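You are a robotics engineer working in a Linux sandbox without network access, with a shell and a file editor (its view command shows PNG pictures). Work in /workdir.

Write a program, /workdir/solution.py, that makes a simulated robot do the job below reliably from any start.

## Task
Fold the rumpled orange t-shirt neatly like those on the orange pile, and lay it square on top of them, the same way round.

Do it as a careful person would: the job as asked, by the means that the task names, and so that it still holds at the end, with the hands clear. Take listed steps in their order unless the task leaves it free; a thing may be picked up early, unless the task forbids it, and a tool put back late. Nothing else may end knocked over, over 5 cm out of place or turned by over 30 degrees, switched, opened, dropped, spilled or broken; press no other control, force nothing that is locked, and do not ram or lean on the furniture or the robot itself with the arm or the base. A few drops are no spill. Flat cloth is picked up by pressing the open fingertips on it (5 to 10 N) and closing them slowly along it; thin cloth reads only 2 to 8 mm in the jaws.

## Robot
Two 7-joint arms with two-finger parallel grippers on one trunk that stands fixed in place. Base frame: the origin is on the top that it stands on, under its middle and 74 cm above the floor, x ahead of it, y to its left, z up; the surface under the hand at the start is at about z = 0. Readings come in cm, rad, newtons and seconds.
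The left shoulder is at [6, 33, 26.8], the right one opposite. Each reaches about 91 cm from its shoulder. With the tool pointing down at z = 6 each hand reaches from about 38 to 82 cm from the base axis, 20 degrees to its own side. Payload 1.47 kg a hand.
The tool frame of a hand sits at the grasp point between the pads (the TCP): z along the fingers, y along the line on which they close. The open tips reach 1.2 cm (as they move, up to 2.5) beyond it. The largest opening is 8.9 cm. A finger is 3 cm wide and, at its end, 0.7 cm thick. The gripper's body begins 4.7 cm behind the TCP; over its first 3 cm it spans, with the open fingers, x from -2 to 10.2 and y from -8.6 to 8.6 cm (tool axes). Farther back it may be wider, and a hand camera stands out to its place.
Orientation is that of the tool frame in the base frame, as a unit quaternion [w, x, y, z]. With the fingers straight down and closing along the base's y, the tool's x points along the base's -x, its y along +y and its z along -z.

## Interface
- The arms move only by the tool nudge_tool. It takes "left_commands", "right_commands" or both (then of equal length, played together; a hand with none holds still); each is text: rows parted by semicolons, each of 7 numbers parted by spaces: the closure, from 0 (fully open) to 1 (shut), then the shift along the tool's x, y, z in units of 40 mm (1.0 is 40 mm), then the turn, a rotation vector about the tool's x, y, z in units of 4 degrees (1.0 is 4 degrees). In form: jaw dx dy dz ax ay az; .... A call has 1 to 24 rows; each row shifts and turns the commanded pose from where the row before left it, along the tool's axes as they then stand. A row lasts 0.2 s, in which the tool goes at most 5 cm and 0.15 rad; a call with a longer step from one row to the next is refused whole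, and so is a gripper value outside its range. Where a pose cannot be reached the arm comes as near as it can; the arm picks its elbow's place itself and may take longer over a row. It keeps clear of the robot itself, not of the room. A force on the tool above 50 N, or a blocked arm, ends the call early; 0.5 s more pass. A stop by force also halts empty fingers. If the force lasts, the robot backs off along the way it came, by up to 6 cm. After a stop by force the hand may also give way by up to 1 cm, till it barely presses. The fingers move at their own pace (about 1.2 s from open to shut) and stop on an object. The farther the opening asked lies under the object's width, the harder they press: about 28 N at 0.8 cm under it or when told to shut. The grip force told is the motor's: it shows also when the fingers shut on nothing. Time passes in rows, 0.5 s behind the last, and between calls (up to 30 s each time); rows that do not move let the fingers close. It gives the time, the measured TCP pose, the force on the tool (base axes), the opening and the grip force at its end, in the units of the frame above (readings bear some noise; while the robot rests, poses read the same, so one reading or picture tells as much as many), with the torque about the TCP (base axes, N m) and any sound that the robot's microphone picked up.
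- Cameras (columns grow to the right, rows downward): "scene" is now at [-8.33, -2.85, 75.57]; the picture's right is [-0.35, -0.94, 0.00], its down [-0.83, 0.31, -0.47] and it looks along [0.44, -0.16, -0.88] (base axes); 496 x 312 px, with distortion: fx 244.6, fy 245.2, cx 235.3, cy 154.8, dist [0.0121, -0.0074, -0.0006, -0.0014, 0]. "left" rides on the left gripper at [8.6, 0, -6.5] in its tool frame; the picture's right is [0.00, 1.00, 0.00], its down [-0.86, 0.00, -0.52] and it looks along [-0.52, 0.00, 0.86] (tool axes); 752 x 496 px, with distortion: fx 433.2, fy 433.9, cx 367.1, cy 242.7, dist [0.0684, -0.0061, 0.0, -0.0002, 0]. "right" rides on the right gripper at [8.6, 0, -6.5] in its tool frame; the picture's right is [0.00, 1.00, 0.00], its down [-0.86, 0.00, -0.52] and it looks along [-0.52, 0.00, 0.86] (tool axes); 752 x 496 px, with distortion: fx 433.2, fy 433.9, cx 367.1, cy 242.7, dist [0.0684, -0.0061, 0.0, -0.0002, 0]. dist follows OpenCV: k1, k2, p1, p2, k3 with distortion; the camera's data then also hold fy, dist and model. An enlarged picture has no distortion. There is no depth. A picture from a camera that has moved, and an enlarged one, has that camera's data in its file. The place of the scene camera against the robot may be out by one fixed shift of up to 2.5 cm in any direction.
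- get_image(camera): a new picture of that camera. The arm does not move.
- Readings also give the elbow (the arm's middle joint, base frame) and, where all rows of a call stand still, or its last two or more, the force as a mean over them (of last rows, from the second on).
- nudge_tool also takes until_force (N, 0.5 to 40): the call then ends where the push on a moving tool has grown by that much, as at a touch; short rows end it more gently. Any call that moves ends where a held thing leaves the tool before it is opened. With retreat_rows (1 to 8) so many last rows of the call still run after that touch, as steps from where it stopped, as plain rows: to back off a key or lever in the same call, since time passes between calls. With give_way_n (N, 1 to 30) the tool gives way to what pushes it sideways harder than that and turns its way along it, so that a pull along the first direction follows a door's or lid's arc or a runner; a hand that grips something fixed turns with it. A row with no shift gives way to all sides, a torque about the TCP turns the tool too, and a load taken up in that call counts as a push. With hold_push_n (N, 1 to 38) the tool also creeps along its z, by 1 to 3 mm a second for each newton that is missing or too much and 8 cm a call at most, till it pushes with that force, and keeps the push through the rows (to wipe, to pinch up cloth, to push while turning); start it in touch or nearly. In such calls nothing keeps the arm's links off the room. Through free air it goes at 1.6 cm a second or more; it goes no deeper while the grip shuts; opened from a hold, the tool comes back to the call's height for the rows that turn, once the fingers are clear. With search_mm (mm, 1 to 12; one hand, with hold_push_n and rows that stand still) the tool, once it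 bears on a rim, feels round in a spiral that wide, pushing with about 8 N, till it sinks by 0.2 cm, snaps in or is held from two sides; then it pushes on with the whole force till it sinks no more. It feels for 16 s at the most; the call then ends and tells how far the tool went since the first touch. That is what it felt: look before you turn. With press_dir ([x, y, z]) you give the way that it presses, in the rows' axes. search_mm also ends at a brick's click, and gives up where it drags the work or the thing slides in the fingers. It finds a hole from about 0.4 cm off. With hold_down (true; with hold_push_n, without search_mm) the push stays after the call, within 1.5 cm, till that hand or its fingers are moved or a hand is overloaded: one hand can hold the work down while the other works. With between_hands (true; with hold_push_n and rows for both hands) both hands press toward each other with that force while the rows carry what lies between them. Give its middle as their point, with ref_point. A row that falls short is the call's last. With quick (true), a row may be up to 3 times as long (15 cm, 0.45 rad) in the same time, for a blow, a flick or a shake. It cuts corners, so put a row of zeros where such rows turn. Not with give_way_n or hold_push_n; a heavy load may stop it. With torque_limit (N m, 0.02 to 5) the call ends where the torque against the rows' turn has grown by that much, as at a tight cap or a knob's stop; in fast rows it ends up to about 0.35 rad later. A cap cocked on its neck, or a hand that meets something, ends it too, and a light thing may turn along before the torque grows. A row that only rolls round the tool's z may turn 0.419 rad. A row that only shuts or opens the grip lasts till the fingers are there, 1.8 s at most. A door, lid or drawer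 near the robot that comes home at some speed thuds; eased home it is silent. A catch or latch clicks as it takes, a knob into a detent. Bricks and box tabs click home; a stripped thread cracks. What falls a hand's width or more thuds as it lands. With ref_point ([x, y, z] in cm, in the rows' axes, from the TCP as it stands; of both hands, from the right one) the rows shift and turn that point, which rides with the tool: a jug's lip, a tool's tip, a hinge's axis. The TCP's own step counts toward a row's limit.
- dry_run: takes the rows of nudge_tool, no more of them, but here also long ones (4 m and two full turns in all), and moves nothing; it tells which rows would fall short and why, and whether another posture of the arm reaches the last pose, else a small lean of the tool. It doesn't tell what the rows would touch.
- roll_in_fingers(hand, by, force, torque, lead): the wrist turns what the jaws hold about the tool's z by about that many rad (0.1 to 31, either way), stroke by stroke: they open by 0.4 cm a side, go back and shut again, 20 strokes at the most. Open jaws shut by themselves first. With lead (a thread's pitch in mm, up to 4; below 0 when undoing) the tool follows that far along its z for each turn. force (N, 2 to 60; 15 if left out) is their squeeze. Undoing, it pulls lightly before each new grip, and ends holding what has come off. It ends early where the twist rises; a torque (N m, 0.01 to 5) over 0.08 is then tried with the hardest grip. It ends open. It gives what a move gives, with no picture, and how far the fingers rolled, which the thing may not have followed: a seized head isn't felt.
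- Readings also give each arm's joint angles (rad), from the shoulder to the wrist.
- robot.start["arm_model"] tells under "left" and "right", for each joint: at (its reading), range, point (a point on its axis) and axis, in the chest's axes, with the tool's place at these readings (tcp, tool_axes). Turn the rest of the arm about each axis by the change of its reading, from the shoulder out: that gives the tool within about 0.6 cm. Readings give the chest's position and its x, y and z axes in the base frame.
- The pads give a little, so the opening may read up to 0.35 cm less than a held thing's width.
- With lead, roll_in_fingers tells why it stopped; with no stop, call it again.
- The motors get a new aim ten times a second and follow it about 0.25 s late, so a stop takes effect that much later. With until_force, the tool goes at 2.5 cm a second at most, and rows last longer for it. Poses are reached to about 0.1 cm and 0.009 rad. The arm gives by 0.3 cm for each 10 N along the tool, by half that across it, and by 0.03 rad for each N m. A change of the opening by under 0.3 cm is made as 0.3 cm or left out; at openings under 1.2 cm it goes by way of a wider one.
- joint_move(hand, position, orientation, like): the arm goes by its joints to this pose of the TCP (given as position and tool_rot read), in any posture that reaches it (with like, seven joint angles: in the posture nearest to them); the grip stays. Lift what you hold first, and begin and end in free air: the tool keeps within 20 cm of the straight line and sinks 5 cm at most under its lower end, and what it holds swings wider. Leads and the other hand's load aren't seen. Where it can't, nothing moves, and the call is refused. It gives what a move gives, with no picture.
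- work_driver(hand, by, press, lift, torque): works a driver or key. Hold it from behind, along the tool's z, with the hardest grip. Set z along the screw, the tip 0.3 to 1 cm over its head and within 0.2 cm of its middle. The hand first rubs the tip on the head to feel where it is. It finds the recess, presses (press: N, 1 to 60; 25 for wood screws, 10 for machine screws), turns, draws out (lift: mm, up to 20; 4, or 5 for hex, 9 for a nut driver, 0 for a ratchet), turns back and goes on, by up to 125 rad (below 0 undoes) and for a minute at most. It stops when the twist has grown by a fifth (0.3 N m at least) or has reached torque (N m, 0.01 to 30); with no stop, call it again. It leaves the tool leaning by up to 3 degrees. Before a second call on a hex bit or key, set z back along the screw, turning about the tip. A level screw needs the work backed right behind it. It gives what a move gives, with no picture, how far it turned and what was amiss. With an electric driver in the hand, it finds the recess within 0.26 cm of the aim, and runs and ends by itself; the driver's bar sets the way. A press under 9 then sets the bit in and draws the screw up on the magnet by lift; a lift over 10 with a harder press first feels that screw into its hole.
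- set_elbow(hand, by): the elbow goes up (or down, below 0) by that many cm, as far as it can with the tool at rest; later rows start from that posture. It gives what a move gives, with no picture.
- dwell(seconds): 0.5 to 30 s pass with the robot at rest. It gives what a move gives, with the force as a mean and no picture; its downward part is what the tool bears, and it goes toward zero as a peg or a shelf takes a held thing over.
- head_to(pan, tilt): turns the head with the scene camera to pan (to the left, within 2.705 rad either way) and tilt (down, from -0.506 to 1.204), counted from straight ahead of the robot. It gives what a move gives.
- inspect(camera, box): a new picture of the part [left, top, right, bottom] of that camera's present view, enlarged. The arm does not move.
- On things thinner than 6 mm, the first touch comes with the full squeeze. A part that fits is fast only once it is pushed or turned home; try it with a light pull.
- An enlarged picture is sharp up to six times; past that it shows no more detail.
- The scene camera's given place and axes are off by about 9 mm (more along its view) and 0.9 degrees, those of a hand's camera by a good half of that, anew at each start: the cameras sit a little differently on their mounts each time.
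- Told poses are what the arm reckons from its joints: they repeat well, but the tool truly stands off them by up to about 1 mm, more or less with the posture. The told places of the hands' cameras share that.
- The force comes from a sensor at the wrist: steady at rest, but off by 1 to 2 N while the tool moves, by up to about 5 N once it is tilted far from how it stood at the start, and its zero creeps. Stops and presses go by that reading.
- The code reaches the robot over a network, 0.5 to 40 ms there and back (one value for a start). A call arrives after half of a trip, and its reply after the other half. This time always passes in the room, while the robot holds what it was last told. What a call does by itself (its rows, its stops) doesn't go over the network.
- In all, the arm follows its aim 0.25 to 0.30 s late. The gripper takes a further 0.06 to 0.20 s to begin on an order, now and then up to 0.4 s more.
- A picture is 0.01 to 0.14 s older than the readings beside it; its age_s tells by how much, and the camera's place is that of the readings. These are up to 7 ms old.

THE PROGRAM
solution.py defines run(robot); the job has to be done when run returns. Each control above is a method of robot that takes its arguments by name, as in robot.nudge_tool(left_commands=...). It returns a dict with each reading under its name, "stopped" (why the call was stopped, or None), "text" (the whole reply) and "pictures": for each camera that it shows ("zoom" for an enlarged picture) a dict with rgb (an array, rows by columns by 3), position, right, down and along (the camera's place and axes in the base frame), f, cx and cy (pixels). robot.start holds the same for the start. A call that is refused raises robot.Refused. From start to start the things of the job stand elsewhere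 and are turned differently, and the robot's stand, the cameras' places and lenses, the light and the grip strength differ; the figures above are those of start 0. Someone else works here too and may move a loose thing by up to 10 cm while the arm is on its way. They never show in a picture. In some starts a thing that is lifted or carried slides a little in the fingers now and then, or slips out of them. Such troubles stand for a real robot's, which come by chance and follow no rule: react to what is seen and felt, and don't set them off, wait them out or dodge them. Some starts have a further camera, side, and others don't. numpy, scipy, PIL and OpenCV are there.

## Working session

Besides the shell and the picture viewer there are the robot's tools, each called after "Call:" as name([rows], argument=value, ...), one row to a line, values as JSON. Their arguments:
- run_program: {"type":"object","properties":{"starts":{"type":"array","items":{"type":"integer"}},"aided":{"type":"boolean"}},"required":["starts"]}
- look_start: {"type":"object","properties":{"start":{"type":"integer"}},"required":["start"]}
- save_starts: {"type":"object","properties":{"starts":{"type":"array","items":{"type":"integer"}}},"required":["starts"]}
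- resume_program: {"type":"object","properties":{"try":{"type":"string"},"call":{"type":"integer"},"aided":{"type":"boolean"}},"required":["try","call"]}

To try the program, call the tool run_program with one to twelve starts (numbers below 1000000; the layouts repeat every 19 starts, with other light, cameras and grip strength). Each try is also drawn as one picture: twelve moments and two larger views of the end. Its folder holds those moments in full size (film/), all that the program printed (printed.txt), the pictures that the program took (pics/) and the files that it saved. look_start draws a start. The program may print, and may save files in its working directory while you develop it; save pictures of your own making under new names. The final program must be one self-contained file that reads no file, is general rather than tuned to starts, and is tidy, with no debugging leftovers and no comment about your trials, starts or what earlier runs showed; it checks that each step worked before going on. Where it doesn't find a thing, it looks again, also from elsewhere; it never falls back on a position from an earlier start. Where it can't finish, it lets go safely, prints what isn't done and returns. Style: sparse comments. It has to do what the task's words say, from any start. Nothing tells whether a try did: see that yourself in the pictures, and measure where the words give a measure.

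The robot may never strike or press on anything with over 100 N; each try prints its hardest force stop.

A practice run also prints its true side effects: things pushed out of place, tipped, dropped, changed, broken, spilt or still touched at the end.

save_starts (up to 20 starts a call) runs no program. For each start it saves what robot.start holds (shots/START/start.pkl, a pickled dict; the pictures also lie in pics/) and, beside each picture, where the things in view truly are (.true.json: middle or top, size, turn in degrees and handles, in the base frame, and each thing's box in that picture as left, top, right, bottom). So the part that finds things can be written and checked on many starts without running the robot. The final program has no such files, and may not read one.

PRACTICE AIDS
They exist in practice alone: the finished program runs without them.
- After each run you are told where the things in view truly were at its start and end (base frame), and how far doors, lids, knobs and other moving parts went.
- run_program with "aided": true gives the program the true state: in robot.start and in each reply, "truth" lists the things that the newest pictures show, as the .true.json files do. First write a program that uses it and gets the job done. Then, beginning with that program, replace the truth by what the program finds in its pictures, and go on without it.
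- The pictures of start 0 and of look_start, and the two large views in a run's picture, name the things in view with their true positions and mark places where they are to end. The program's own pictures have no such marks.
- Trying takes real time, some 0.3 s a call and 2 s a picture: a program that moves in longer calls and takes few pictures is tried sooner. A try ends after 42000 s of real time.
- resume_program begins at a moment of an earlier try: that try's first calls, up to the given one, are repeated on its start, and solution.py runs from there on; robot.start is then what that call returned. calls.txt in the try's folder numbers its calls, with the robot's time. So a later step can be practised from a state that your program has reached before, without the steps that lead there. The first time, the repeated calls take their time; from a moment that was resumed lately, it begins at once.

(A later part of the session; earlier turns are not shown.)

```bash
cd /workdir; cat src/c_skills.py
```

```text
TIME_LIMIT = 1100
BITE = 2.2
DEPTH = 31.5
# Hem and shoulders are folded this much narrower than the pile, since the folds open a little while the shirt is carried.
INSET = np.array([1.6, 0.6])
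SLEEVE_SPOT, HEM_SPOT = np.array([24.6, 31.7]), np.array([16.1, 1.7])
# With a side of the shirt in the hands: how far each is from the shirt's middle line, and how near to the robot it may come.
SIDE_REACH, NEAREST = {"left": 24.0, "right": 14.2}, {"left": 11.5, "right": 19.0}
PARK = {"left": pose([38, 34], 42, 170, (12, 0)), "right": pose([38, -38], 36, 180, (8, 0))}
OVERHEAD = pose([41, -15], 53, 180, (23, 0))


def camera_over(xy, height, yaw):
    """The pose from which the hand's camera looks straight down on a place."""
    return pose(xy + 4.2 * way(yaw), height - 11.7, yaw, -24 * way(yaw))


def beside(place, turn, height=50):
    """A pose of the left hand, turned sideways, whose camera has the pile in full view."""
    above = np.maximum(place, [32, 22])
    return camera_over(above, height, bearing("left", above) + turn)


def height_for(extra):
    """How high a held edge must be raised to draw the cloth this much farther along the table."""
    return max((extra + np.sqrt(extra ** 2 + 36 * extra)) / 2, 1.2) if extra > 0 else 1.2


def spot(frame, uv, side):
    """A place on the shirt's side edge and the way out from it."""
    return frame(uv * [side, 1]), side * frame.side


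def within_reach(left, right):
    """Whether the arms can be at these two places without crossing."""
    arms = [np.linspace(BASE[h], place, 30) for h, place in zip(HANDS, (left, right))]
    return (np.linalg.norm(arms[0][:, None] - arms[1], axis=2).min() > 17 and min(left[0], right[0]) > 11
            and all(15 < dist(arm[0], arm[-1]) < 78 for arm in arms))


def arc(start, end, high):
    """Poses that turn a held edge over like a page."""
    path = []
    for angle in np.linspace(0, np.pi, 9)[1:]:
        p = start + (end - start) * (1 - np.cos(angle)) / 2
        path.append(change(p, z=p[2] + max(high - start[2] / 2, 0) * np.sin(angle)))
    return path


class Job:
    def __init__(self, robot):
        self.arms = Arms(robot)
        self.mount = {h: np.zeros(6) for h in HANDS}
        self.edge = self.pile = self.size = self.top = self.emblem = None
        self.tries = self.turns = 0
        self.toward, self.relaid, self.lag = 90, False, 0

    # Looking

    def travel(self, goals):
        """Moves free hands, rising first where they are low."""
        arms = self.arms
        arms.go({h: [change(arms[h], z=max(arms[h][2], 16)), g, g] for h, g in goals.items()}, 11)

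    def park(self, **goals):
        self.travel(goals)
        for h, goal in goals.items():
            self.arms.settle(h, goal)

    def view(self, hand, z=0.5, behind_pile=True):
        arms = self.arms
        pic = remounted(arms.picture(hand), self.mount[hand])
        screens = arms.fingers(hand)
        if arms.holds(OTHER[hand]) and not arms.holds(hand):
            screens += arms.fingers(OTHER[hand]) + [arms.body(OTHER[hand])]
        if behind_pile:
            screens.append(block(self.pile, self.size / 2 + 1.3, self.top + 0.3))
        return View(pic, z, screens)

    def shirt(self, view):
        table = (np.abs(GRID[..., 1]) < 55) & (GRID[..., 0] > 0) & (GRID[..., 0] < self.edge + 1)
        blobs = [b & table for b in view.blobs() if area(b & table) > 60]
        return Shape(max(blobs, key=area), view.seen & (GRID[..., 0] < self.edge - 0.3)) if blobs else None

    def look(self, z=0.5):
        """A view from above and the shirt in it. The right hand may keep its hold."""
        if self.arms.state["t"] > TIME_LIMIT:
            raise GiveUp("the time is up")
        places = [("left", [42, -10])] * self.arms.holds("right") + [("right", [41, -15]), ("right", [32, -34]), ("left", [38, 16])]
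        for hand, xy in places:
            self.put_down(hand)
            self.park(**{h: change(OVERHEAD, xy=xy) if h == hand else PARK[h] for h in HANDS if not self.arms.holds(h)})
            view = self.view(hand, z)
            shape = self.shirt(view)
            if shape:
                return view, shape
        raise Lost("the shirt is not on the table")

    def survey(self):
        """Lines the hands' cameras up, and finds the table's far edge and the pile."""
        arms, shots = self.arms, []

        def shoot(**goals):
            self.travel(goals)
            arms.go({h: arms[h] for h in goals})
            shots.extend((h, arms.picture(h)) for h in goals)

        for shift in (0, -14, 14):
            self.park(left=pose([42, 25 + shift], 48, 180, (24, 0)), right=pose([44, -20 + shift], 50, 180, (30, 0)))
            view = self.view("left", 5, False)
            blob = view.folded_shirt()
            if blob is not None:
                mark = GRID[view.print_on(blob)].mean(0)
                break
        else:
            raise Setback("the pile is not in view")
        shoot(**arms.at)
        shoot(left=beside(mark, 255), right=pose([38, -24], 46, 265, (5, 0)))
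        shoot(left=beside(mark, 95), right=pose([38, -36], 46, 95, (5, 0)))
        shoot(left=pose([40, 10], 46, 95, (5, 0)))
        shoot(left=camera_over(mark + [16, 3], 50, 175), right=OVERHEAD)
        self.mount = mounting_errors(shots)
        pics = [remounted(pic, self.mount[hand]) for hand, pic in shots]
        self.top = level_of([pics[2], pics[7]], mark)
        if not self.top:
            raise Setback("the pictures of the pile disagree")
        edges = [e for e in (View(pics[i], 0).table_edge() for i in (0, 1, 7, 8)) if e]
        if not edges:
            raise Setback("the table's edge is not in view")
        self.edge = float(np.median(edges))
        for view in (View(pics[i], self.top - 0.6) for i in (4, 2)):
            blob = view.folded_shirt()
            if blob is not None:
                frame, self.size, _ = rectangle(blob)
                self.pile = collar_first(view, blob, frame, self.size)
                self.emblem = self.pile.local(GRID[view.print_on(blob)])
                return
        raise Setback("the pile is not in view")

    def top_shirt(self, z):
        """The frame and the patch of the shirt on top of the pile, found by its print."""
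        for turn in (95, 255):
            self.park(left=beside(self.pile.origin, turn, 56), right=change(OVERHEAD, xy=[41, -19]))
            view = self.view("left", z, False)
            for blob in view.blobs():
                frame, match = locate(view.print_on(blob), self.emblem, self.pile.angle)
                self.note("print", self.pile.local(frame.origin), wrap(frame.angle - self.pile.angle), match)
                if match > 0.55:
                    return frame, blob
        return None, None

    def room(self):
        """The y at which the pile begins."""
        return block(self.pile, self.size / 2 + 0.7, 0)[:, 1].min()

    # Gripping

    def grip(self, hand, edge, outward, wish, lean=(0, 0), bite=BITE, gap=4.4, slope=0):
        """Open and shut pose for pinching an edge, at a yaw near `wish`; the jaws turn to stay level where the hand has to lean."""
        lean = lean - outward * slope
        needed = in_reach(hand, pose(edge - outward * bite / 2, 0, 0, lean))[4:6]

        def closing(yaw):
            return way(yaw + 90) * np.copysign(1, way(yaw + 90) @ outward)

        def cost(yaw):
            tilt = closing(yaw) @ needed
            return abs(wrap(heading(closing(yaw)) - heading(outward))) + 0.3 * max(abs(yaw - wish) - 45, 0) + 6 * max(-slope - 4 - tilt, tilt - 3, 0)

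        yaw = min(bearing(hand, edge) + np.arange(42, 346, 2), key=cost)
        half = gap / 2 * (closing(yaw) @ outward)
        middle = edge + outward * (half - bite)
        middle[0] = min(middle[0], self.edge - 1.2 - gap / 2 * abs(closing(yaw)[0]))
        wide = pose(middle, 0, yaw, lean, gap)
        return in_reach(hand, wide), in_reach(hand, change(wide, xy=middle - closing(yaw) * half, gap=0))

    def pinch(self, grips, thick=0.0, clear=6.0, via=None):
        """Presses the open fingertips on the cloth and closes them along it. They come from above, or `via` other poses."""
        arms = self.arms
        wide = {h: g[0] for h, g in grips.items()}
        via = via or {h: [change(arms[h], z=max(arms[h][2], clear + 4)), change(p, z=clear + 6), change(p, z=clear)] for h, p in wide.items()}
        stopped = arms.go({h: via[h] + [resting(p, thick + 2.5)] * 2 for h, p in wide.items()}, 9)
        if stopped or any(dist(arms[h], p) > 1.5 for h, p in wide.items()):
            raise Missed(stopped or "a hand fell short of the cloth")
        rest = {h: arms.force(h)[2] for h in grips}
        height = {h: thick + 0.05 for h in grips}
        arms.go({h: [resting(p, height[h] + up) for up in (1.0, 0.3, 0, 0)] for h, p in wide.items()})
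        for _ in range(6):
            push = {h: arms.force(h)[2] - rest[h] for h in grips}
            light = [h for h in grips if push[h] < 2.5 and height[h] > -0.05]
            for h in grips:
                height[h] = max(height[h] + np.clip((push[h] - 7) / 25, -0.28, 0.6), -0.1)
            if not light:
                break
            arms.go({h: [resting(p, height[h])] * 2 for h, p in wide.items()})
        arms.go({h: [resting(a + (b - a) * part, height[h]) for part in (0, 0.35, 0.7, 1, 1)] for h, (a, b) in grips.items()})
        if not all(arms.holds(h) for h in grips):
            self.release({h: np.zeros(2) for h in grips})
            raise Missed("a pinch took no cloth")

    def carry(self, goals, step=6.5):
        """Moves hands that hold the shirt."""
        holding = [h for h in HANDS if self.arms.holds(h)]
        stopped = self.arms.go(goals, step)
        if not all(self.arms.holds(h) for h in holding):
            raise Setback("the shirt slipped from a hand")
        if stopped:
            raise Blocked(stopped)

    def sweep(self, *stations, step=6.5):
        self.carry({h: [station[h] for station in stations] for h in HANDS}, step)

    def release(self, away, lower=False):
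        """Opens each hand and draws it off the cloth in the given direction."""
        paths = {}
        for h, direction in away.items():
            here = change(self.arms[h], z=min(self.arms[h][2], 1.5)) if lower else self.arms[h]
            p = change(here, gap=3.6)
            paths[h] = [here] * lower + [p] + [change(p, xy=p[:2] + out * direction, z=p[2] + up) for out, up in ((1.5, 0.6), (2.5, 3), (2.5, 8))]
        self.arms.go(paths)

    def put_down(self, *hands):
        """Sets down what these hands hold."""
        away = {h: 0.4 * way(90 * SIGN[h]) for h in hands if self.arms.holds(h)}
        if away:
            self.release(away, lower=True)

    # Spreading

    def take_tip(self, tips):
        """Takes the shirt with the right hand, by something that sticks out."""
        tips = [t for t in tips if 15 < dist(t[0], BASE["right"]) < 74 and t[0][0] > 9]
        if not tips:
            raise GiveUp("no part of the shirt can be reached")
        end, outward = tips[self.tries % len(tips)]
        self.travel({"right": pose([38, -26], 28, 180), "left": PARK["left"]})
        lean = (min(3 * (end[0] - 18), 0), 0)
        self.pinch({"right": self.grip("right", end, outward, bearing("right", end) + 160, lean, 3.0, 5.4)}, thick=0.7, clear=10)

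    def hoist(self, hand):
        """Lets the shirt hang from one hand, clear of the pile. Returns the place under it."""
        arms, other, room = self.arms, OTHER[hand], self.room()
        place = np.array([min(self.edge - 9, 50), min(room - 9, 6)])
        yaw = bearing(hand, place) + np.clip(arms[hand][3] - bearing(hand, arms[hand]), 130, 230)
        high = pose(place, 54, yaw, (10, 0), 0)
        lifted = change(arms[hand], z=max(arms[hand][2], 50 if arms[hand][1] > room - 2 else 25))
        self.carry({hand: [lifted, high, high, high], other: [change(arms[other], z=max(arms[other][2], 20), gap=SPAN), PARK[other]]}, 7.5)
        arms.settle(other, PARK[other])
        return place

    def bring_back(self):
        """Lays what the left hand holds on the free part of the table."""
        self.hoist("left")
        self.carry({"left": pose([26, -22], 4, 150, (0, 0), 0)})
        self.put_down("left")
        self.turns = 0

    def take_off_pile(self):
        self.travel({"right": PARK["right"]})
        grip = self.grip("left", self.pile([0, -2]), self.pile.side, bearing("left", self.pile.origin) + 180, bite=2.7, gap=5.4)
        self.pinch({"left": grip}, thick=self.top + 2, clear=self.top + 9)
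        self.bring_back()

    def lay_by_lowest(self):
        """Hangs the shirt from the right hand, takes what hung lowest with the left, and lays it out between them."""
        start, end = self.hoist("right"), np.array([25, min(self.room() - 52, -39)])
        back = unit(start - end)
        low, watch = pose(end, 17, heading(back) + 90, (0, 0), 0), pose(start + [1, 0] - 7 * back, 38, 180, (18, 0))
        self.carry({"right": [(self.arms["right"] + low) / 2, low, low], "left": [PARK["left"], (PARK["left"] + watch) / 2, watch]}, 6)
        shape = self.shirt(self.view("left"))
        tip, outward = shape.tip(back) if shape else (end, back)
        if dist(tip, end) < 20:
            self.release({"right": np.zeros(2)})
            raise Missed("the shirt did not unfold")
        self.pinch({"left": self.grip("left", tip, outward, heading(back) + 90)}, thick=0.1)
        self.lay_out(min(dist(tip, end) + 8, 47))
        self.relaid = False

    def lay_out(self, length):
        """Hangs the shirt between the hands and draws it over the far edge onto the table; the left hand then lets go."""
        arms, edge, room = self.arms, self.edge, self.room()

        def line(x, z, lean, y=min(room - 26.5, -12.5)):
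            return {h: pose([x, y + SIGN[h] * length / 2], z, 165 + 5 * SIGN[h], (lean, 0), 0) for h in HANDS}

        self.sweep({h: change(arms[h], z=max(arms[h][2], 14)) for h in HANDS}, line(edge - 12, 44, 15), line(edge + 1, 46, 20), line(edge + 1, 46, 20))
        end = line(23, height_for(23 + DEPTH - min(edge - 3.5, 46)), 0, min(room - 17.5, -11))
        self.sweep(line(edge + 3, 5, 22), line(edge - 8, 4, 15), line(edge - 15, 12, 10), end, end,
                   {"left": line(23, 10, 0)["left"], "right": change(end["right"], yaw=120)})
        self.put_down("left")
        arms.raise_elbow("right")

    def shake_out(self, hem):
        """Hangs the shirt by both hem corners, so that its folds fall open, and leaves it in the right hand."""
        self.put_down("right")
        self.pinch({h: self.grip(h, *spot(hem, HEM_SPOT, SIGN[h]), 180) for h in HANDS})
        hang = {h: pose([38, min(self.room() - 22, -12) + SIGN[h] * 14.5], 48, self.arms[h][3], (10, 0), 0) for h in HANDS}
        self.sweep(hang, hang, hang)
        self.release({"left": way(90)})

    def lay_by_side(self, spots, middle):
        """Turns the shirt over by a sleeve and the hem corner below it, till its middle line is at the x given for each hand."""
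        arms, edge = self.arms, self.edge
        wish = heading(spots["left"][0] - (spots["right"][0] if "right" in spots else arms["right"][:2]))
        self.pinch({h: self.grip(h, *s, wish) for h, s in spots.items()})
        ahead, width = SIDE_REACH["left"] - SIDE_REACH["right"], SLEEVE_SPOT[1] - HEM_SPOT[1]
        y = np.clip(self.room() - 1.5 - NECK[1], -40, -28) + HEM_SPOT[1]

        def hands(left, right):
            return {h: pose([x, y + width * (h == "left")], z, 90, (lean, 0), 0) for h, (x, z, lean) in zip(HANDS, (left, right))}

        hang = hands((edge + 1, 43 + ahead, 20), (edge + 1, 43, 20))
        self.sweep({h: change(arms[h], z=max(arms[h][2], 14)) for h in HANDS}, hands((edge - 14, 40 + ahead, 15), (edge - 10, 40, 15)), hang, hang)
        x = max(edge - 27, 23)
        xs = {h: max(middle[h] - SIDE_REACH[h], NEAREST[h]) for h in HANDS}
        self.sweep(hands((edge + 3, 5 + ahead, 20), (edge + 3, 5, 20)),
                   hands((edge - 3 - ahead, 5, 15), (edge - 5, 3, 15)),
                   hands((x, 12, 20), (x + 4.2, 4, 5)),
                   hands(*[(xs[h], height_for(xs[h] - middle[h] + SIDE_REACH[h]), -18 * (h == "left")) for h in HANDS]))

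    def turn_over(self, spots):
        self.lay_by_side(spots, dict.fromkeys(HANDS, min(self.edge - SLEEVE[0] - 4, 35)))
        self.put_down(*HANDS)

    def change_hold(self, shape):
        """With a corner in the right hand, lays the shirt out again by a better hold, or lets go to look for one."""
        held = self.arms["right"][:2]
        hem, hem_miss = shape.find(HEM_PART, HEM, 38, 180)
        top, top_miss = shape.find(SLEEVE_PART, SLEEVE, -15, 38)
        opposite = [(tip, outward) for tip, outward in shape.tips(45, 0.35)
                    if all(tip - held > [8, 15]) and 15 < heading(outward) < 100 and within_reach(tip, held)]
        self.note("held", hem_miss, top_miss, opposite and opposite[0][0], self.toward, self.relaid)
        if hem_miss < 0.35:
            self.shake_out(hem)
            self.lay_by_lowest()
        elif top_miss < 0.31 and within_reach(top(SLEEVE), held):
            self.turns, self.toward = 6, -45
            self.turn_over({"left": spot(top, SLEEVE_SPOT, 1)})
        elif opposite and not self.relaid:
            self.relaid = True
            self.pinch({"left": self.grip("left", *opposite[0], 140)}, thick=0.1)
            self.lay_out(44.5)
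        else:
            self.turns, self.toward = 0, 0 if self.toward else 90
            self.put_down("right")

    def far_side(self, shape):
        """Where to take the sleeve and the hem corner on the far side, and whether both lie flat."""
        top, top_miss = shape.find(SLEEVE_PART, SLEEVE, 0, 90)
        low, low_miss = shape.find(CORNER_PART, HEM, -60, 90)
        sleeve, corner = spot(top, SLEEVE_SPOT, 1), spot(low, HEM_SPOT, 1) if low_miss < 0.27 else shape.tip(way(-60))
        self.note("far side", top_miss, low_miss, dist(sleeve[0], corner[0]), self.turns)
        if top_miss < 0.45 and 27 < dist(sleeve[0], corner[0]) < 38:
            return {"left": sleeve, "right": corner}, low_miss < 0.22
        frame = Frame(corner[0], 90)
        return {"left": spot(frame, np.array([shape.extent(frame, v=30)[1], 30]), 1), "right": corner}, False

    def spread(self):
        """Lays the shirt out by ever better corners, till it lies open and face up. Returns where to take its far side."""
        arms = self.arms
        if arms.holds("left") and not arms.holds("right"):
            self.bring_back()
        if arms.holds("left"):
            self.release({"left": np.zeros(2)})
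        if arms.holds("right"):
            self.lay_by_lowest()
        while True:
            view, shape = self.look()
            if arms.holds("right"):
                self.change_hold(shape)
            elif self.turns > 0 and area(shape.cloth) > 550:
                spots, flat = self.far_side(shape)
                self.note("print", area(view.print_on(shape.cloth)))
                if flat and area(view.print_on(shape.cloth)) > 4:
                    return spots
                self.turns -= not flat
                if self.turns > 0:
                    self.turn_over(spots)
            else:
                self.take_tip(shape.tips(self.toward))
                self.lay_by_lowest()
            self.tries = 0

    # Folding

    def time_to_redo(self):
        return self.arms.state["t"] < TIME_LIMIT - 350

    def check_fold(self, errors, allowed):
        """Turns a fold down that is off by more than is allowed; twice as much once it is too late to begin again."""
        if np.abs(errors).max() > allowed * (1 if self.time_to_redo() else 2):
            raise Setback("the shirt is not folded square")

    def fold_near_side(self):
        arms, middle = self.arms, {"left": np.clip(self.edge - 27.5, 25, 35), "right": np.clip(self.edge - 27.5, 29, 35)}
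        self.lay_by_side(self.spread(), middle)
        # The shoulders lag where the hand had to rise to draw them, and more where the far sleeve hangs over the edge.
        middle["left"] += self.lag + max(30 - middle["left"], 0) / 7 + np.clip(middle["left"] + SLEEVE[0] - self.edge, 0, 3)
        paths = {}
        for h, width in zip(("right", "left"), self.size[0] - INSET):
            crease = width / 2 + 0.3
            flap = SIDE_REACH[h] - crease
            paths[h] = arc(arms[h], change(arms[h], xy=[middle[h] - crease + flap, arms[h][1]], z=1.3, lean=(-25, 0)), 0.7 * flap)
        self.carry(paths, 4.6)
        self.release({h: way(0) for h in HANDS})

    def draw_in(self, place, outward):
        """Pulls a sleeve that hangs over the far edge onto the table. Returns its tip."""
        self.pinch({"left": self.grip("left", place, outward, 90)})
        here = self.arms["left"]
        self.carry({"left": change(here, xy=here[:2] - (place[0] - self.edge - 1) * outward, z=1.8)}, 2.5)
        self.release({"left": np.zeros(2)})
        return self.look()[1].tip(way(20))[0]

    def fold_far_side(self):
        arms, widths = self.arms, self.size[0] - INSET
        view, shape = self.look()
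        frame, miss = shape.find(SIDE_PART, HEM, -60, 90)
        near, collar = np.array([shape.extent(frame, v=v)[0] for v in (3, 33)]), shape.collar(frame)
        excess = [0, collar[1, 0] - NECK[0]] - near - widths / 2
        self.note("near fold", frame.origin, frame.angle, miss, excess, collar.ravel(), area(view.print_on(shape.cloth)))
        if miss > 0.2 or collar[:, 1].min() < NECK[1] - 2 or area(view.print_on(shape.cloth)) > 4:
            raise Setback("the shirt does not lie flat on its face")
        self.turns += 1
        self.lag += np.clip(excess[1], -2, 2)
        self.check_fold(excess, 1.3)
        widths[1] += np.clip(excess[1], -1, 1)
        crease = [frame([u + 0.2, v]) for u, v in zip(near + widths, (3, 33))]
        outward = -across(unit(crease[1] - crease[0]))
        fit, miss = shape.find(SLEEVE_PART, SLEEVE, 0, frame.angle)
        sleeve, out = spot(fit if miss < 0.35 else frame, SLEEVE_SPOT, 1)
        tip = self.draw_in(sleeve, out) if sleeve[0] > self.edge + 2 else sleeve
        self.pinch({"left": self.grip("left", tip, out, 90), "right": self.grip("right", *spot(frame, HEM_SPOT, 1), 90)})
        # The shirt is first drawn out to where both hands can reach its hem.
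        shift = min(35.5, self.edge - 13.5) - crease[0][0] + widths[0] / 2
        shift *= shift > 1.5
        paths = {}
        for h in HANDS:
            taut = change(arms[h], xy=arms[h][:2] + (sleeve - tip) * (h == "left"), z=1.0)
            flap = (taut[:2] - crease[0]) @ outward + 0.07 * shift * (h == "right")
            start = change(taut, xy=taut[:2] + shift * outward)
            paths[h] = [taut, start, start] + arc(start, change(start, xy=start[:2] - 2 * flap * outward, z=1.7, lean=25 * outward), 0.7 * flap)
        self.carry(paths, 4.6)
        self.release({h: -outward for h in HANDS})

    def folded(self, z, length):
        """Checks the folded shirt against the pile's width and this length. Returns it, the frame at its right-hand end and its length."""
        shape = self.look(z)[1]
        frame, size, fill = rectangle(shape.cloth)
        if abs(frame.up[1]) < 0.7:
            frame, size = Frame(frame.origin, frame.angle + 90), size[::-1]
        frame = Frame(frame.origin, frame.angle + 180 * (frame.up[1] < 0))
        self.note("folded", frame.origin, frame.angle, size, fill, np.array([np.ptp(shape.extent(frame, v=v)) for v in np.linspace(3 - size[1] / 2, size[1] / 2 - 6, 3)]))
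        self.check_fold([*(size - [self.size[0] - INSET[1], length]), 8 * (1 - fill)], 1.6)
        return shape, Frame(frame([0, -size[1] / 2]), frame.angle), size[1]

    def end_corners(self, shape, frame):
        """For the near and the far hand, the (u, v) of the folded shirt's right-hand end next to a corner."""
        sides = shape.extent(frame, v=3).mean() + np.array([-7.2, 7.2])
        return {h: np.array([u, shape.extent(frame, u=u)[0]]) for h, u in zip(HANDS, sides)}

    def fold_hem(self):
        arms = self.arms
        shape, frame, length = self.folded(0.9, NECK[1] + 1.8)
        corners, lean = self.end_corners(shape, frame), {"left": 4, "right": -20}
        grips = {h: self.grip(h, frame(uv), -frame.up, 180, lean[h] * frame.side) for h, uv in corners.items()}
        left, right = (grips[h][0] for h in HANDS)
        # The left hand has to pass low, under the right arm.
        via = {"left": [change(left, xy=left[:2] + off * frame.up, z=z, lean=left[4:6] * [1, 0] - off / 2.5 * frame.up)
                        for off, z in ((26, 15), (15, 9), (7, 6))],
               "right": [change(right, z=z) for z in (9, 6, 6)]}
        try:
            self.pinch(grips, thick=0.25, via=via)
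        except Missed:
            arms.go({h: via[h][::-1] for h in HANDS})
            raise
        crease = length - self.size[1] - 0.8
        aside = shape.extent(frame, v=2 * crease - 7).mean() - shape.extent(frame, v=3).mean()
        paths = {}
        for h, tilt in zip(HANDS, (8, -14)):
            u, v = frame.local(arms[h][:2])
            end = change(arms[h], xy=frame([u + aside, 2 * crease - v]), z=2.6, lean=tilt * frame.side - 15 * frame.up)
            paths[h] = arc(arms[h], end, 0.7 * (crease - v))
        self.carry(paths, 4.6)
        self.release({h: 0.6 * frame.up for h in HANDS})

    def stack(self):
        """Takes the folded shirt by its fold, and lays it on the pile with the other face up."""
        self.pile = self.top_shirt(self.top - 0.6)[0] or self.pile
        shape, frame, length = self.folded(1.2, self.size[1])
        pile, bite, ends = self.pile, 2.8, self.end_corners(shape, frame)
        self.pinch({h: self.grip(h, frame(uv), -frame.up, 180, -1.6 * uv[0] * frame.side, bite, 5.5, 20) for h, uv in ends.items()}, thick=0.1)
        turn = wrap(pile.angle + 180 - frame.angle)

        def held(place, z, lean):
            """Both hands across a frame whose v runs toward the pile's far end."""
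            return {h: pose(place([u, 0]), z, place.angle + 90, -1.6 * u * place.side - lean * place.up, 0) for h, (u, _) in ends.items()}

        def over(v, z, lean):
            return held(Frame(pile([0, -v]), frame.angle + turn), self.top + z, lean)

        half = self.size[1] / 2
        start = over(-half - 0.5, length + 1, 15)
        midway = Frame((frame([0, 14]) + pile([0, half])) / 2 + [5, 0], frame.angle + turn / 2)
        self.sweep(held(Frame(frame([0, 9]), frame.angle), 14, -5), held(Frame(frame([0, 15]), frame.angle), length + 6, 0),
                   held(midway, self.top + length + 2, 5), start, start, start)
        end = (length - np.mean([v for _, v in ends.values()])) / 2 - bite + 1.4
        self.sweep(over(-half, length - 4, 15), over(-2, 11, 20), over(end - 3, 4, 28), over(end, 1.5, 30), step=4)
        self.release({h: -pile.up for h in HANDS})

    def check_pile(self):
        frame, blob = self.top_shirt(self.top + 2.2)
        if not frame:
            raise Lost("the shirt's front does not show on the pile")
        jutting = np.percentile(np.abs(self.pile.local(GRID[blob])), 99.8, axis=0) - self.size / 2
        self.note("on pile", jutting, rectangle(blob)[1:])
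        errors = *jutting, *(rectangle(blob)[1] - self.size), dist(frame.origin, self.pile([0, 1])) - 0.4, wrap(frame.angle - self.pile.angle) / 4.5
        if np.abs(errors).max() > 2.2:
            raise (Lost if self.time_to_redo() else GiveUp)("its edges are off those of the pile")

    def free_arms(self):
        for h in HANDS:
            self.arms.settle(h, change(self.arms[h], z=max(self.arms[h][2], 20), lean=(0, 0)))

    def let_go(self):
        self.release({h: np.zeros(2) for h in HANDS}, lower=all(self.arms[h][2] < 19 for h in HANDS))

    def note(self, *a): pass


def run(robot):
    job = Job(robot)
    steps = [job.survey, job.take_off_pile, job.fold_near_side, job.fold_far_side, job.fold_hem, job.stack, job.check_pile]
    step, setbacks = 0, []
    try:
        while step < len(steps):
            try:
                steps[step]()
                step, job.tries = max(step + 1, 2), 0
            except (Setback, robot.Refused) as setback:
                job.note("SETBACK", setback)
                setbacks.append(type(setback))
                job.tries = job.tries + 1 if isinstance(setback, Missed) else 0
                job.turns -= 1 if job.tries else 2
                if len(setbacks) > (25 if step else 2) or max(setbacks.count(Lost), setbacks.count(Blocked)) > 3:
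                    raise GiveUp(setback)
                if isinstance(setback, Blocked):
                    job.free_arms()
                if isinstance(setback, Lost):
                    step = 1
                elif step == 1 or step > 2 and not 0 < job.tries < 3:
                    step = 2
    except GiveUp as reason:
        print("The shirt is not %s: %s." % ("laid square on the pile" if step > 4 else "folded and not on the pile", reason))
        job.let_go()
    job.park(**PARK)
```

```bash
cd /workdir; ls runs | tail -20; cat jd.py; cat jo.py; cat jz.py; grep -n -i "stop\|force" runs/022*1002*/calls.txt | head
```

```text
021_start46
021_start48
021_start49
021_start51
021_start53
021_start55
021_start69
021_start90
022_start1000
022_start1001
022_start1002
022_start1003
022_start1004
022_start1005
022_start1006
022_start1007
022_start1008
022_start1009
022_start1010
022_start1011
"""jd.py run: judges unaided tries from their last picture; tmp/true_RUN.txt holds 'start pile_x pile_y yaw neck_x neck_y'"""
import sys,glob,json,cv2,numpy as np,pk,lib,pickle,os
def load(f):
    p={k:np.array(v) if isinstance(v,list) else v for k,v in json.load(open(f[:-3]+'json')).items()}; p['rgb']=cv2.imread(f)[:,:,::-1].copy(); return p
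def shots(d): return [(f.split('_')[-1][:-4],f) for f in sorted(glob.glob(d+'/pics/*.png')) if f.endswith(('left.png','right.png')) and '/000_' not in f]
def mount(d):
    c='/workdir/tmp/mount_'+os.path.basename(d)+'.pkl'
    if not os.path.exists(c): pickle.dump(lib.mounting_errors([(h,load(f)) for h,f in shots(d)[1:10]]),open(c,'wb'))
    return pickle.load(open(c,'rb'))
if __name__=='__main__':
    ims=[]; k=13
    for l in open(f'/workdir/tmp/true_{sys.argv[1]}.txt'):
        s,*v=l.split(); x,y,yaw,nx,ny=map(float,v); d=f'/workdir/runs/{sys.argv[1]}_start{s}'
        h,f=shots(d)[-1]; pic=lib.remounted(load(f),mount(d)[h]); F=lib.Frame((x,y),yaw+90)
        uv=np.stack(np.meshgrid(np.arange(-15,15,1/k),np.arange(16,-16,-1/k)),-1); xy=F(uv.reshape(-1,2)).reshape(uv.shape)
        im=cv2.remap(pic['rgb'][:,:,::-1],lib.project(pic,np.dstack([xy,np.full(xy.shape[:2],7.4)])).astype(np.float32),None,cv2.INTER_CUBIC).copy()
        px=lambda q:(int((q[0]+15)*k),int((16-q[1])*k))
        cv2.rectangle(im,px((-9.45,11.45)),px((9.45,-11.45)),(255,0,255),1)
        V=lib.View(pic,7.4); b=min(V.blobs(),key=lambda b:lib.dist(lib.GRID[b].mean(0),(x,y))); P=F.local(lib.GRID[b]); fr,size,fill=lib.rectangle(b); n=F.local((nx,ny))
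        lo,hi=np.percentile(P,[0.05,99.95],axis=0)+[[-0.1],[0.1]]; sh=P[np.abs(P[:,1]-(n[1]-3))<0.6,0]
        cv2.circle(im,px(n),3,(255,255,0),1); cv2.putText(im,s,(4,14),0,0.5,(0,255,255),1); ims.append(im)
        print(s,'size',(size+0.2).round(1),'edges out L R collar fold',np.round([-lo[0]-9.45,hi[0]-9.45,hi[1]-11.45,-lo[1]-11.45],1),'turn %.0f'%((fr.angle-F.angle+90)%180-90),'collar off %.1f'%(n[0]-(sh.min()+sh.max())/2),'fill %.2f'%fill)
    pk.grid(ims,4)
"""jo.py run cols scale starts...: clean runs; all views after the survey (without those taken while hanging)"""
import sys,cv2,numpy as np,pk,lib
from jd import *
ims=[]; k=float(sys.argv[3])
for s in sys.argv[4:]:
    d=f'/workdir/runs/{sys.argv[1]}_start{s}'; m=mount(d)
    for h,f in shots(d)[11:]:
        p=load(f)
        if p['position'][2]<53: continue
        pic=lib.remounted(p,m[h]); pile=p['position'][1]>8
        im=pk.ortho(pic,10,64,*((-5,61) if pile else (-48,18)),k,7 if pile else 0.6); cv2.putText(im,s+'/'+f.split('/')[-1][:5],(4,12),0,0.45,(0,255,255),1); ims.append(im)
H=min(i.shape[0] for i in ims); W=min(i.shape[1] for i in ims); pk.grid([i[:H,:W] for i in ims],int(sys.argv[2]))
"""jz.py run starts...: clean runs; views after the near fold, far fold and hem fold"""
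import sys,cv2,numpy as np,pk,lib
from jd import *
ims=[]; k=8.5
for s in sys.argv[2:]:
    d=f'/workdir/runs/{sys.argv[1]}_start{s}'; m=mount(d); R=[f for h,f in shots(d) if h=='right'][-3:]; out=[]
    for f,z,w in zip(R,(0.5,0.9,1.2),(27,25,15)):
        pic=lib.remounted(load(f),m['right']); V=lib.View(pic,z); O=V.orange&(lib.GRID[...,0]<63)
        bs=V.blobs(); b=min(bs,key=lambda b:lib.GRID[b][:,1].min()); y0=lib.GRID[b][:,1].min(); o=lib.GRID[b&(lib.GRID[...,1]<y0+15)].mean(0)
        x=o[0]+4*(z==0.5); im=pk.ortho(pic,x-22,x+22,y0-3,y0-3+2*w,k,z); cv2.putText(im,f.split('start')[-1][:-4],(4,14),0,0.5,(0,255,255),1); ims.append(im[:372])
        if z>0.6:
            b=b&(lib.GRID[...,1]<y0+(44.5 if z<1 else 24)); fr,size,fill=lib.rectangle(b); fr=lib.Frame(fr.origin,fr.angle+180*(fr.up[1]<0)); fr=lib.Frame(fr([0,-size[1]/2]),fr.angle); S=lib.Shape(b,V.seen)
            out.append((size.round(1),np.round([np.ptp(S.extent(fr,v=v)) for v in ((3,21,36) if z<1 else (3,16))],1)))
    print(s,*out)
rows=[np.hstack(ims[i:i+3]) for i in range(0,len(ims),3)]; H=min(r.shape[0] for r in rows); W=min(r.shape[1] for r in rows)
cv2.imwrite('/workdir/tmp/m.png',np.vstack([r[:H,:W] for r in rows]))
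```

View /workdir/tmp/m.png

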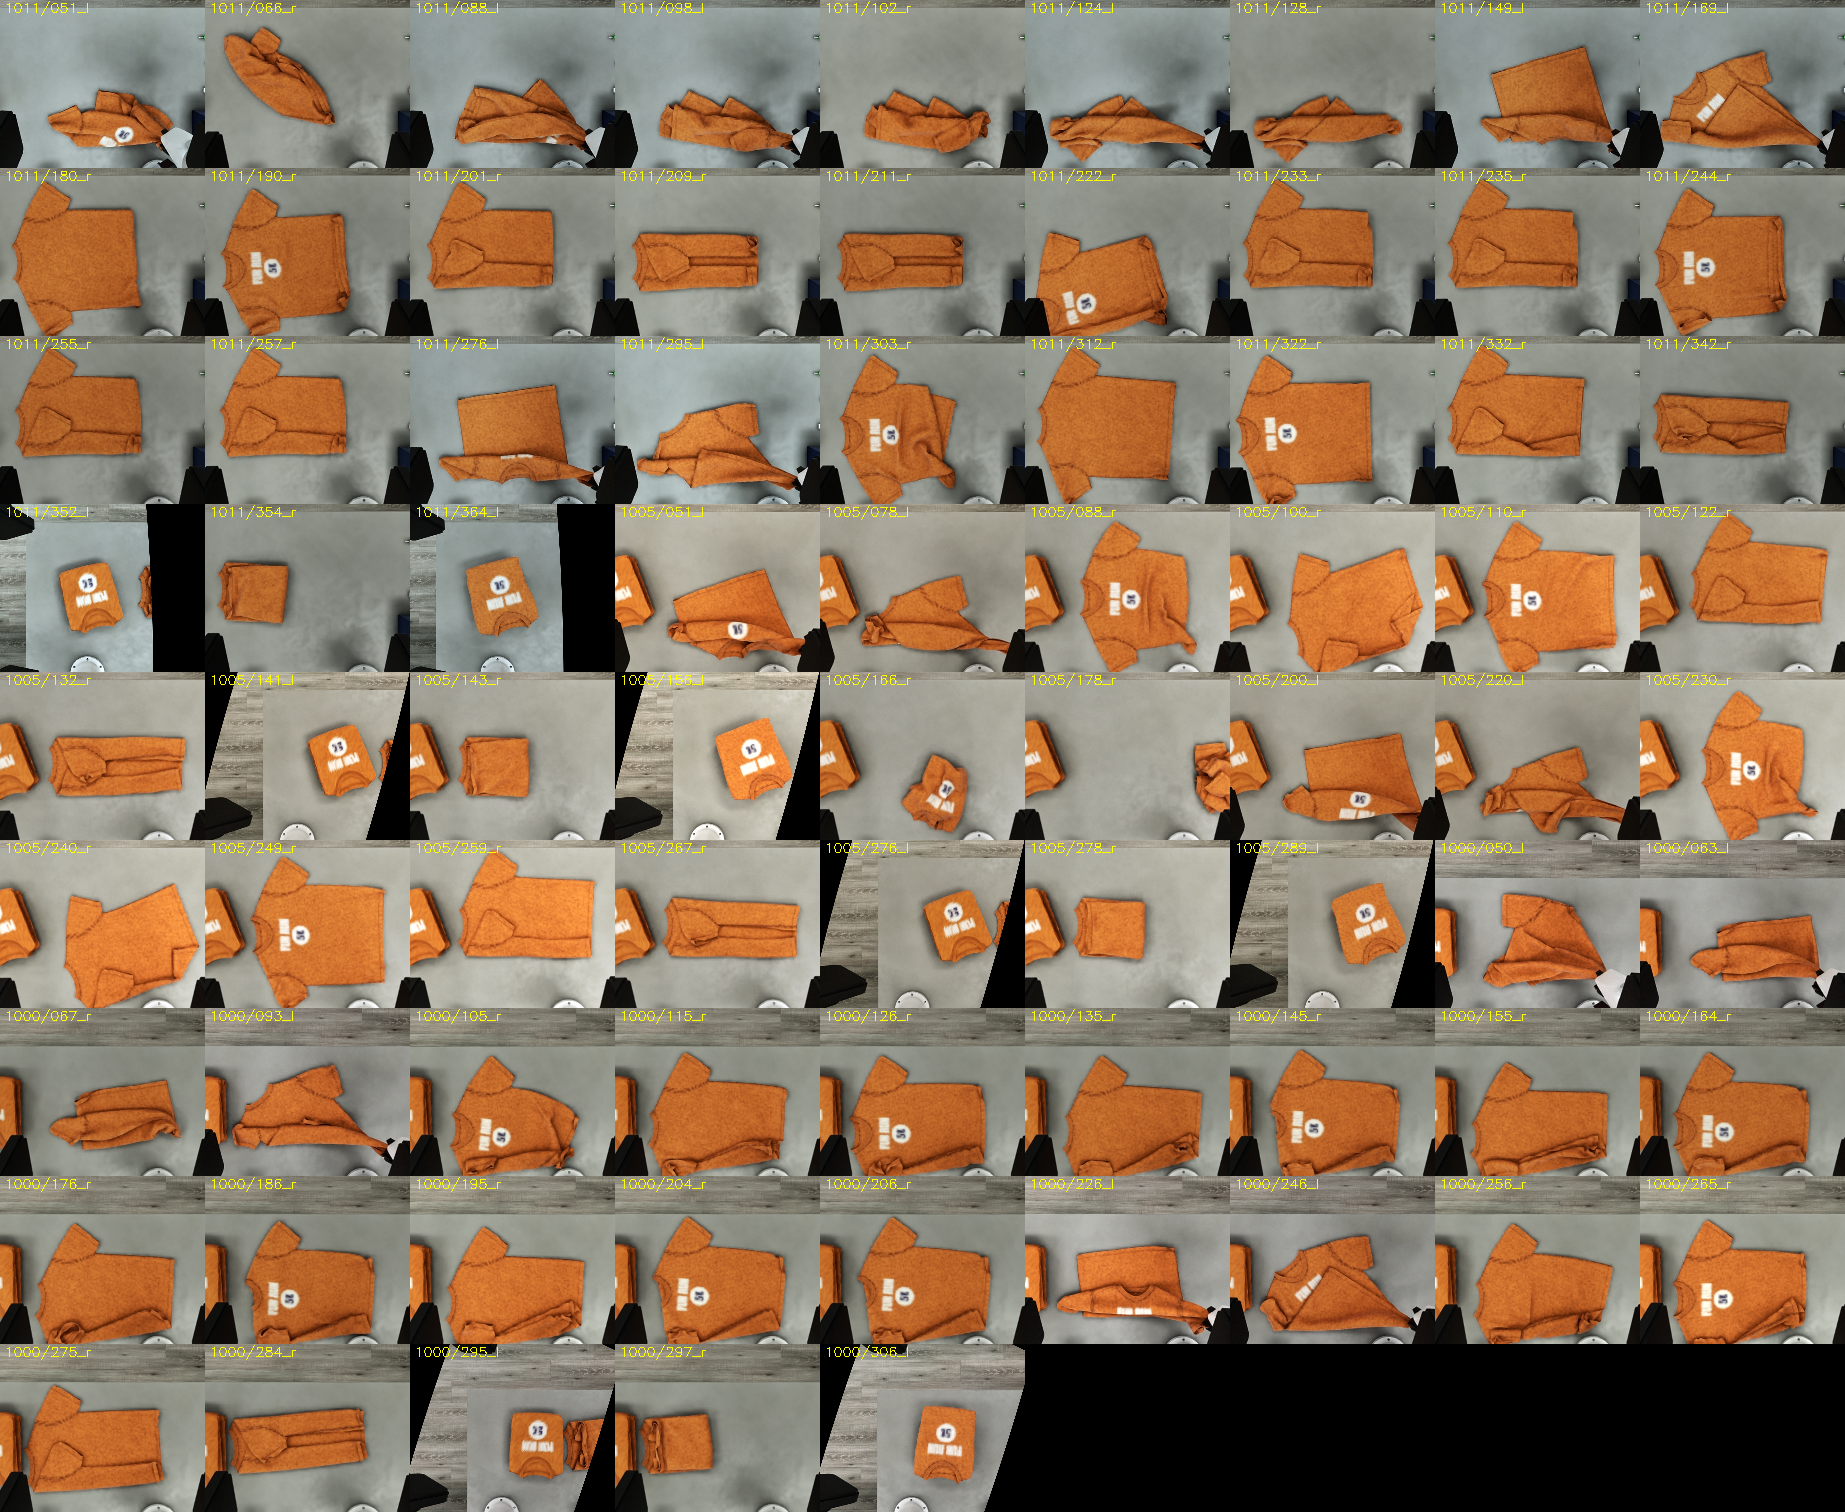

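```bash
cd /workdir; ls runs/022_start1002; cut -c1-200 runs/022_start1002/calls.txt | sed -n 60,135p
```

```text
calls.txt
film
film.png
pics
printed.txt
solution.py
60 95.1 s get_image
61 97.7 s nudge_tool
62 99.8 s nudge_tool
63 101.3 s nudge_tool
64 104.8 s nudge_tool
65 109.6 s nudge_tool
66 112.1 s nudge_tool
67 113.0 s set_elbow
68 115.6 s nudge_tool
69 117.3 s joint_move
70 117.3 s get_image
71 121.2 s nudge_tool
72 124.4 s nudge_tool
73 125.7 s nudge_tool
74 127.2 s nudge_tool
75 130.6 s nudge_tool
76 132.7 s nudge_tool
77 134.8 s nudge_tool
78 138.9 s nudge_tool
79 138.9 s get_image
80 141.9 s nudge_tool
81 143.2 s nudge_tool
82 144.8 s nudge_tool
83 148.3 s nudge_tool
84 153.0 s nudge_tool
85 155.5 s nudge_tool
86 156.4 s set_elbow
87 158.4 s nudge_tool
88 159.3 s joint_move
89 159.3 s get_image
90 162.7 s nudge_tool
91 164.1 s nudge_tool
92 165.6 s nudge_tool
93 169.1 s nudge_tool
94 172.8 s nudge_tool
95 176.1 s nudge_tool
96 178.2 s nudge_tool
97 179.3 s joint_move
98 179.3 s get_image
99 182.2 s nudge_tool
100 183.6 s nudge_tool
101 184.5 s nudge_tool
102 186.1 s nudge_tool
103 189.3 s nudge_tool
104 193.0 s nudge_tool
105 196.2 s nudge_tool
106 198.4 s nudge_tool
107 198.5 s get_image
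108 201.3 s nudge_tool
109 202.6 s nudge_tool
110 204.2 s nudge_tool
111 207.5 s nudge_tool
112 211.2 s nudge_tool
113 214.2 s nudge_tool
114 215.7 s nudge_tool
115 218.6 s nudge_tool
116 218.6 s get_image
117 221.4 s nudge_tool
118 222.7 s nudge_tool
119 224.2 s nudge_tool
120 225.5 s nudge_tool
121 227.0 s nudge_tool
122 228.9 s nudge_tool
123 228.9 s get_image
124 231.7 s nudge_tool
125 233.1 s nudge_tool
126 234.6 s nudge_tool
127 239.5 s nudge_tool
128 241.1 s nudge_tool
129 243.3 s nudge_tool
130 245.9 s joint_move
131 245.9 s get_image
132 249.4 s nudge_tool
133 250.7 s nudge_tool
134 251.6 s nudge_tool
135 253.9 s nudge_tool
```

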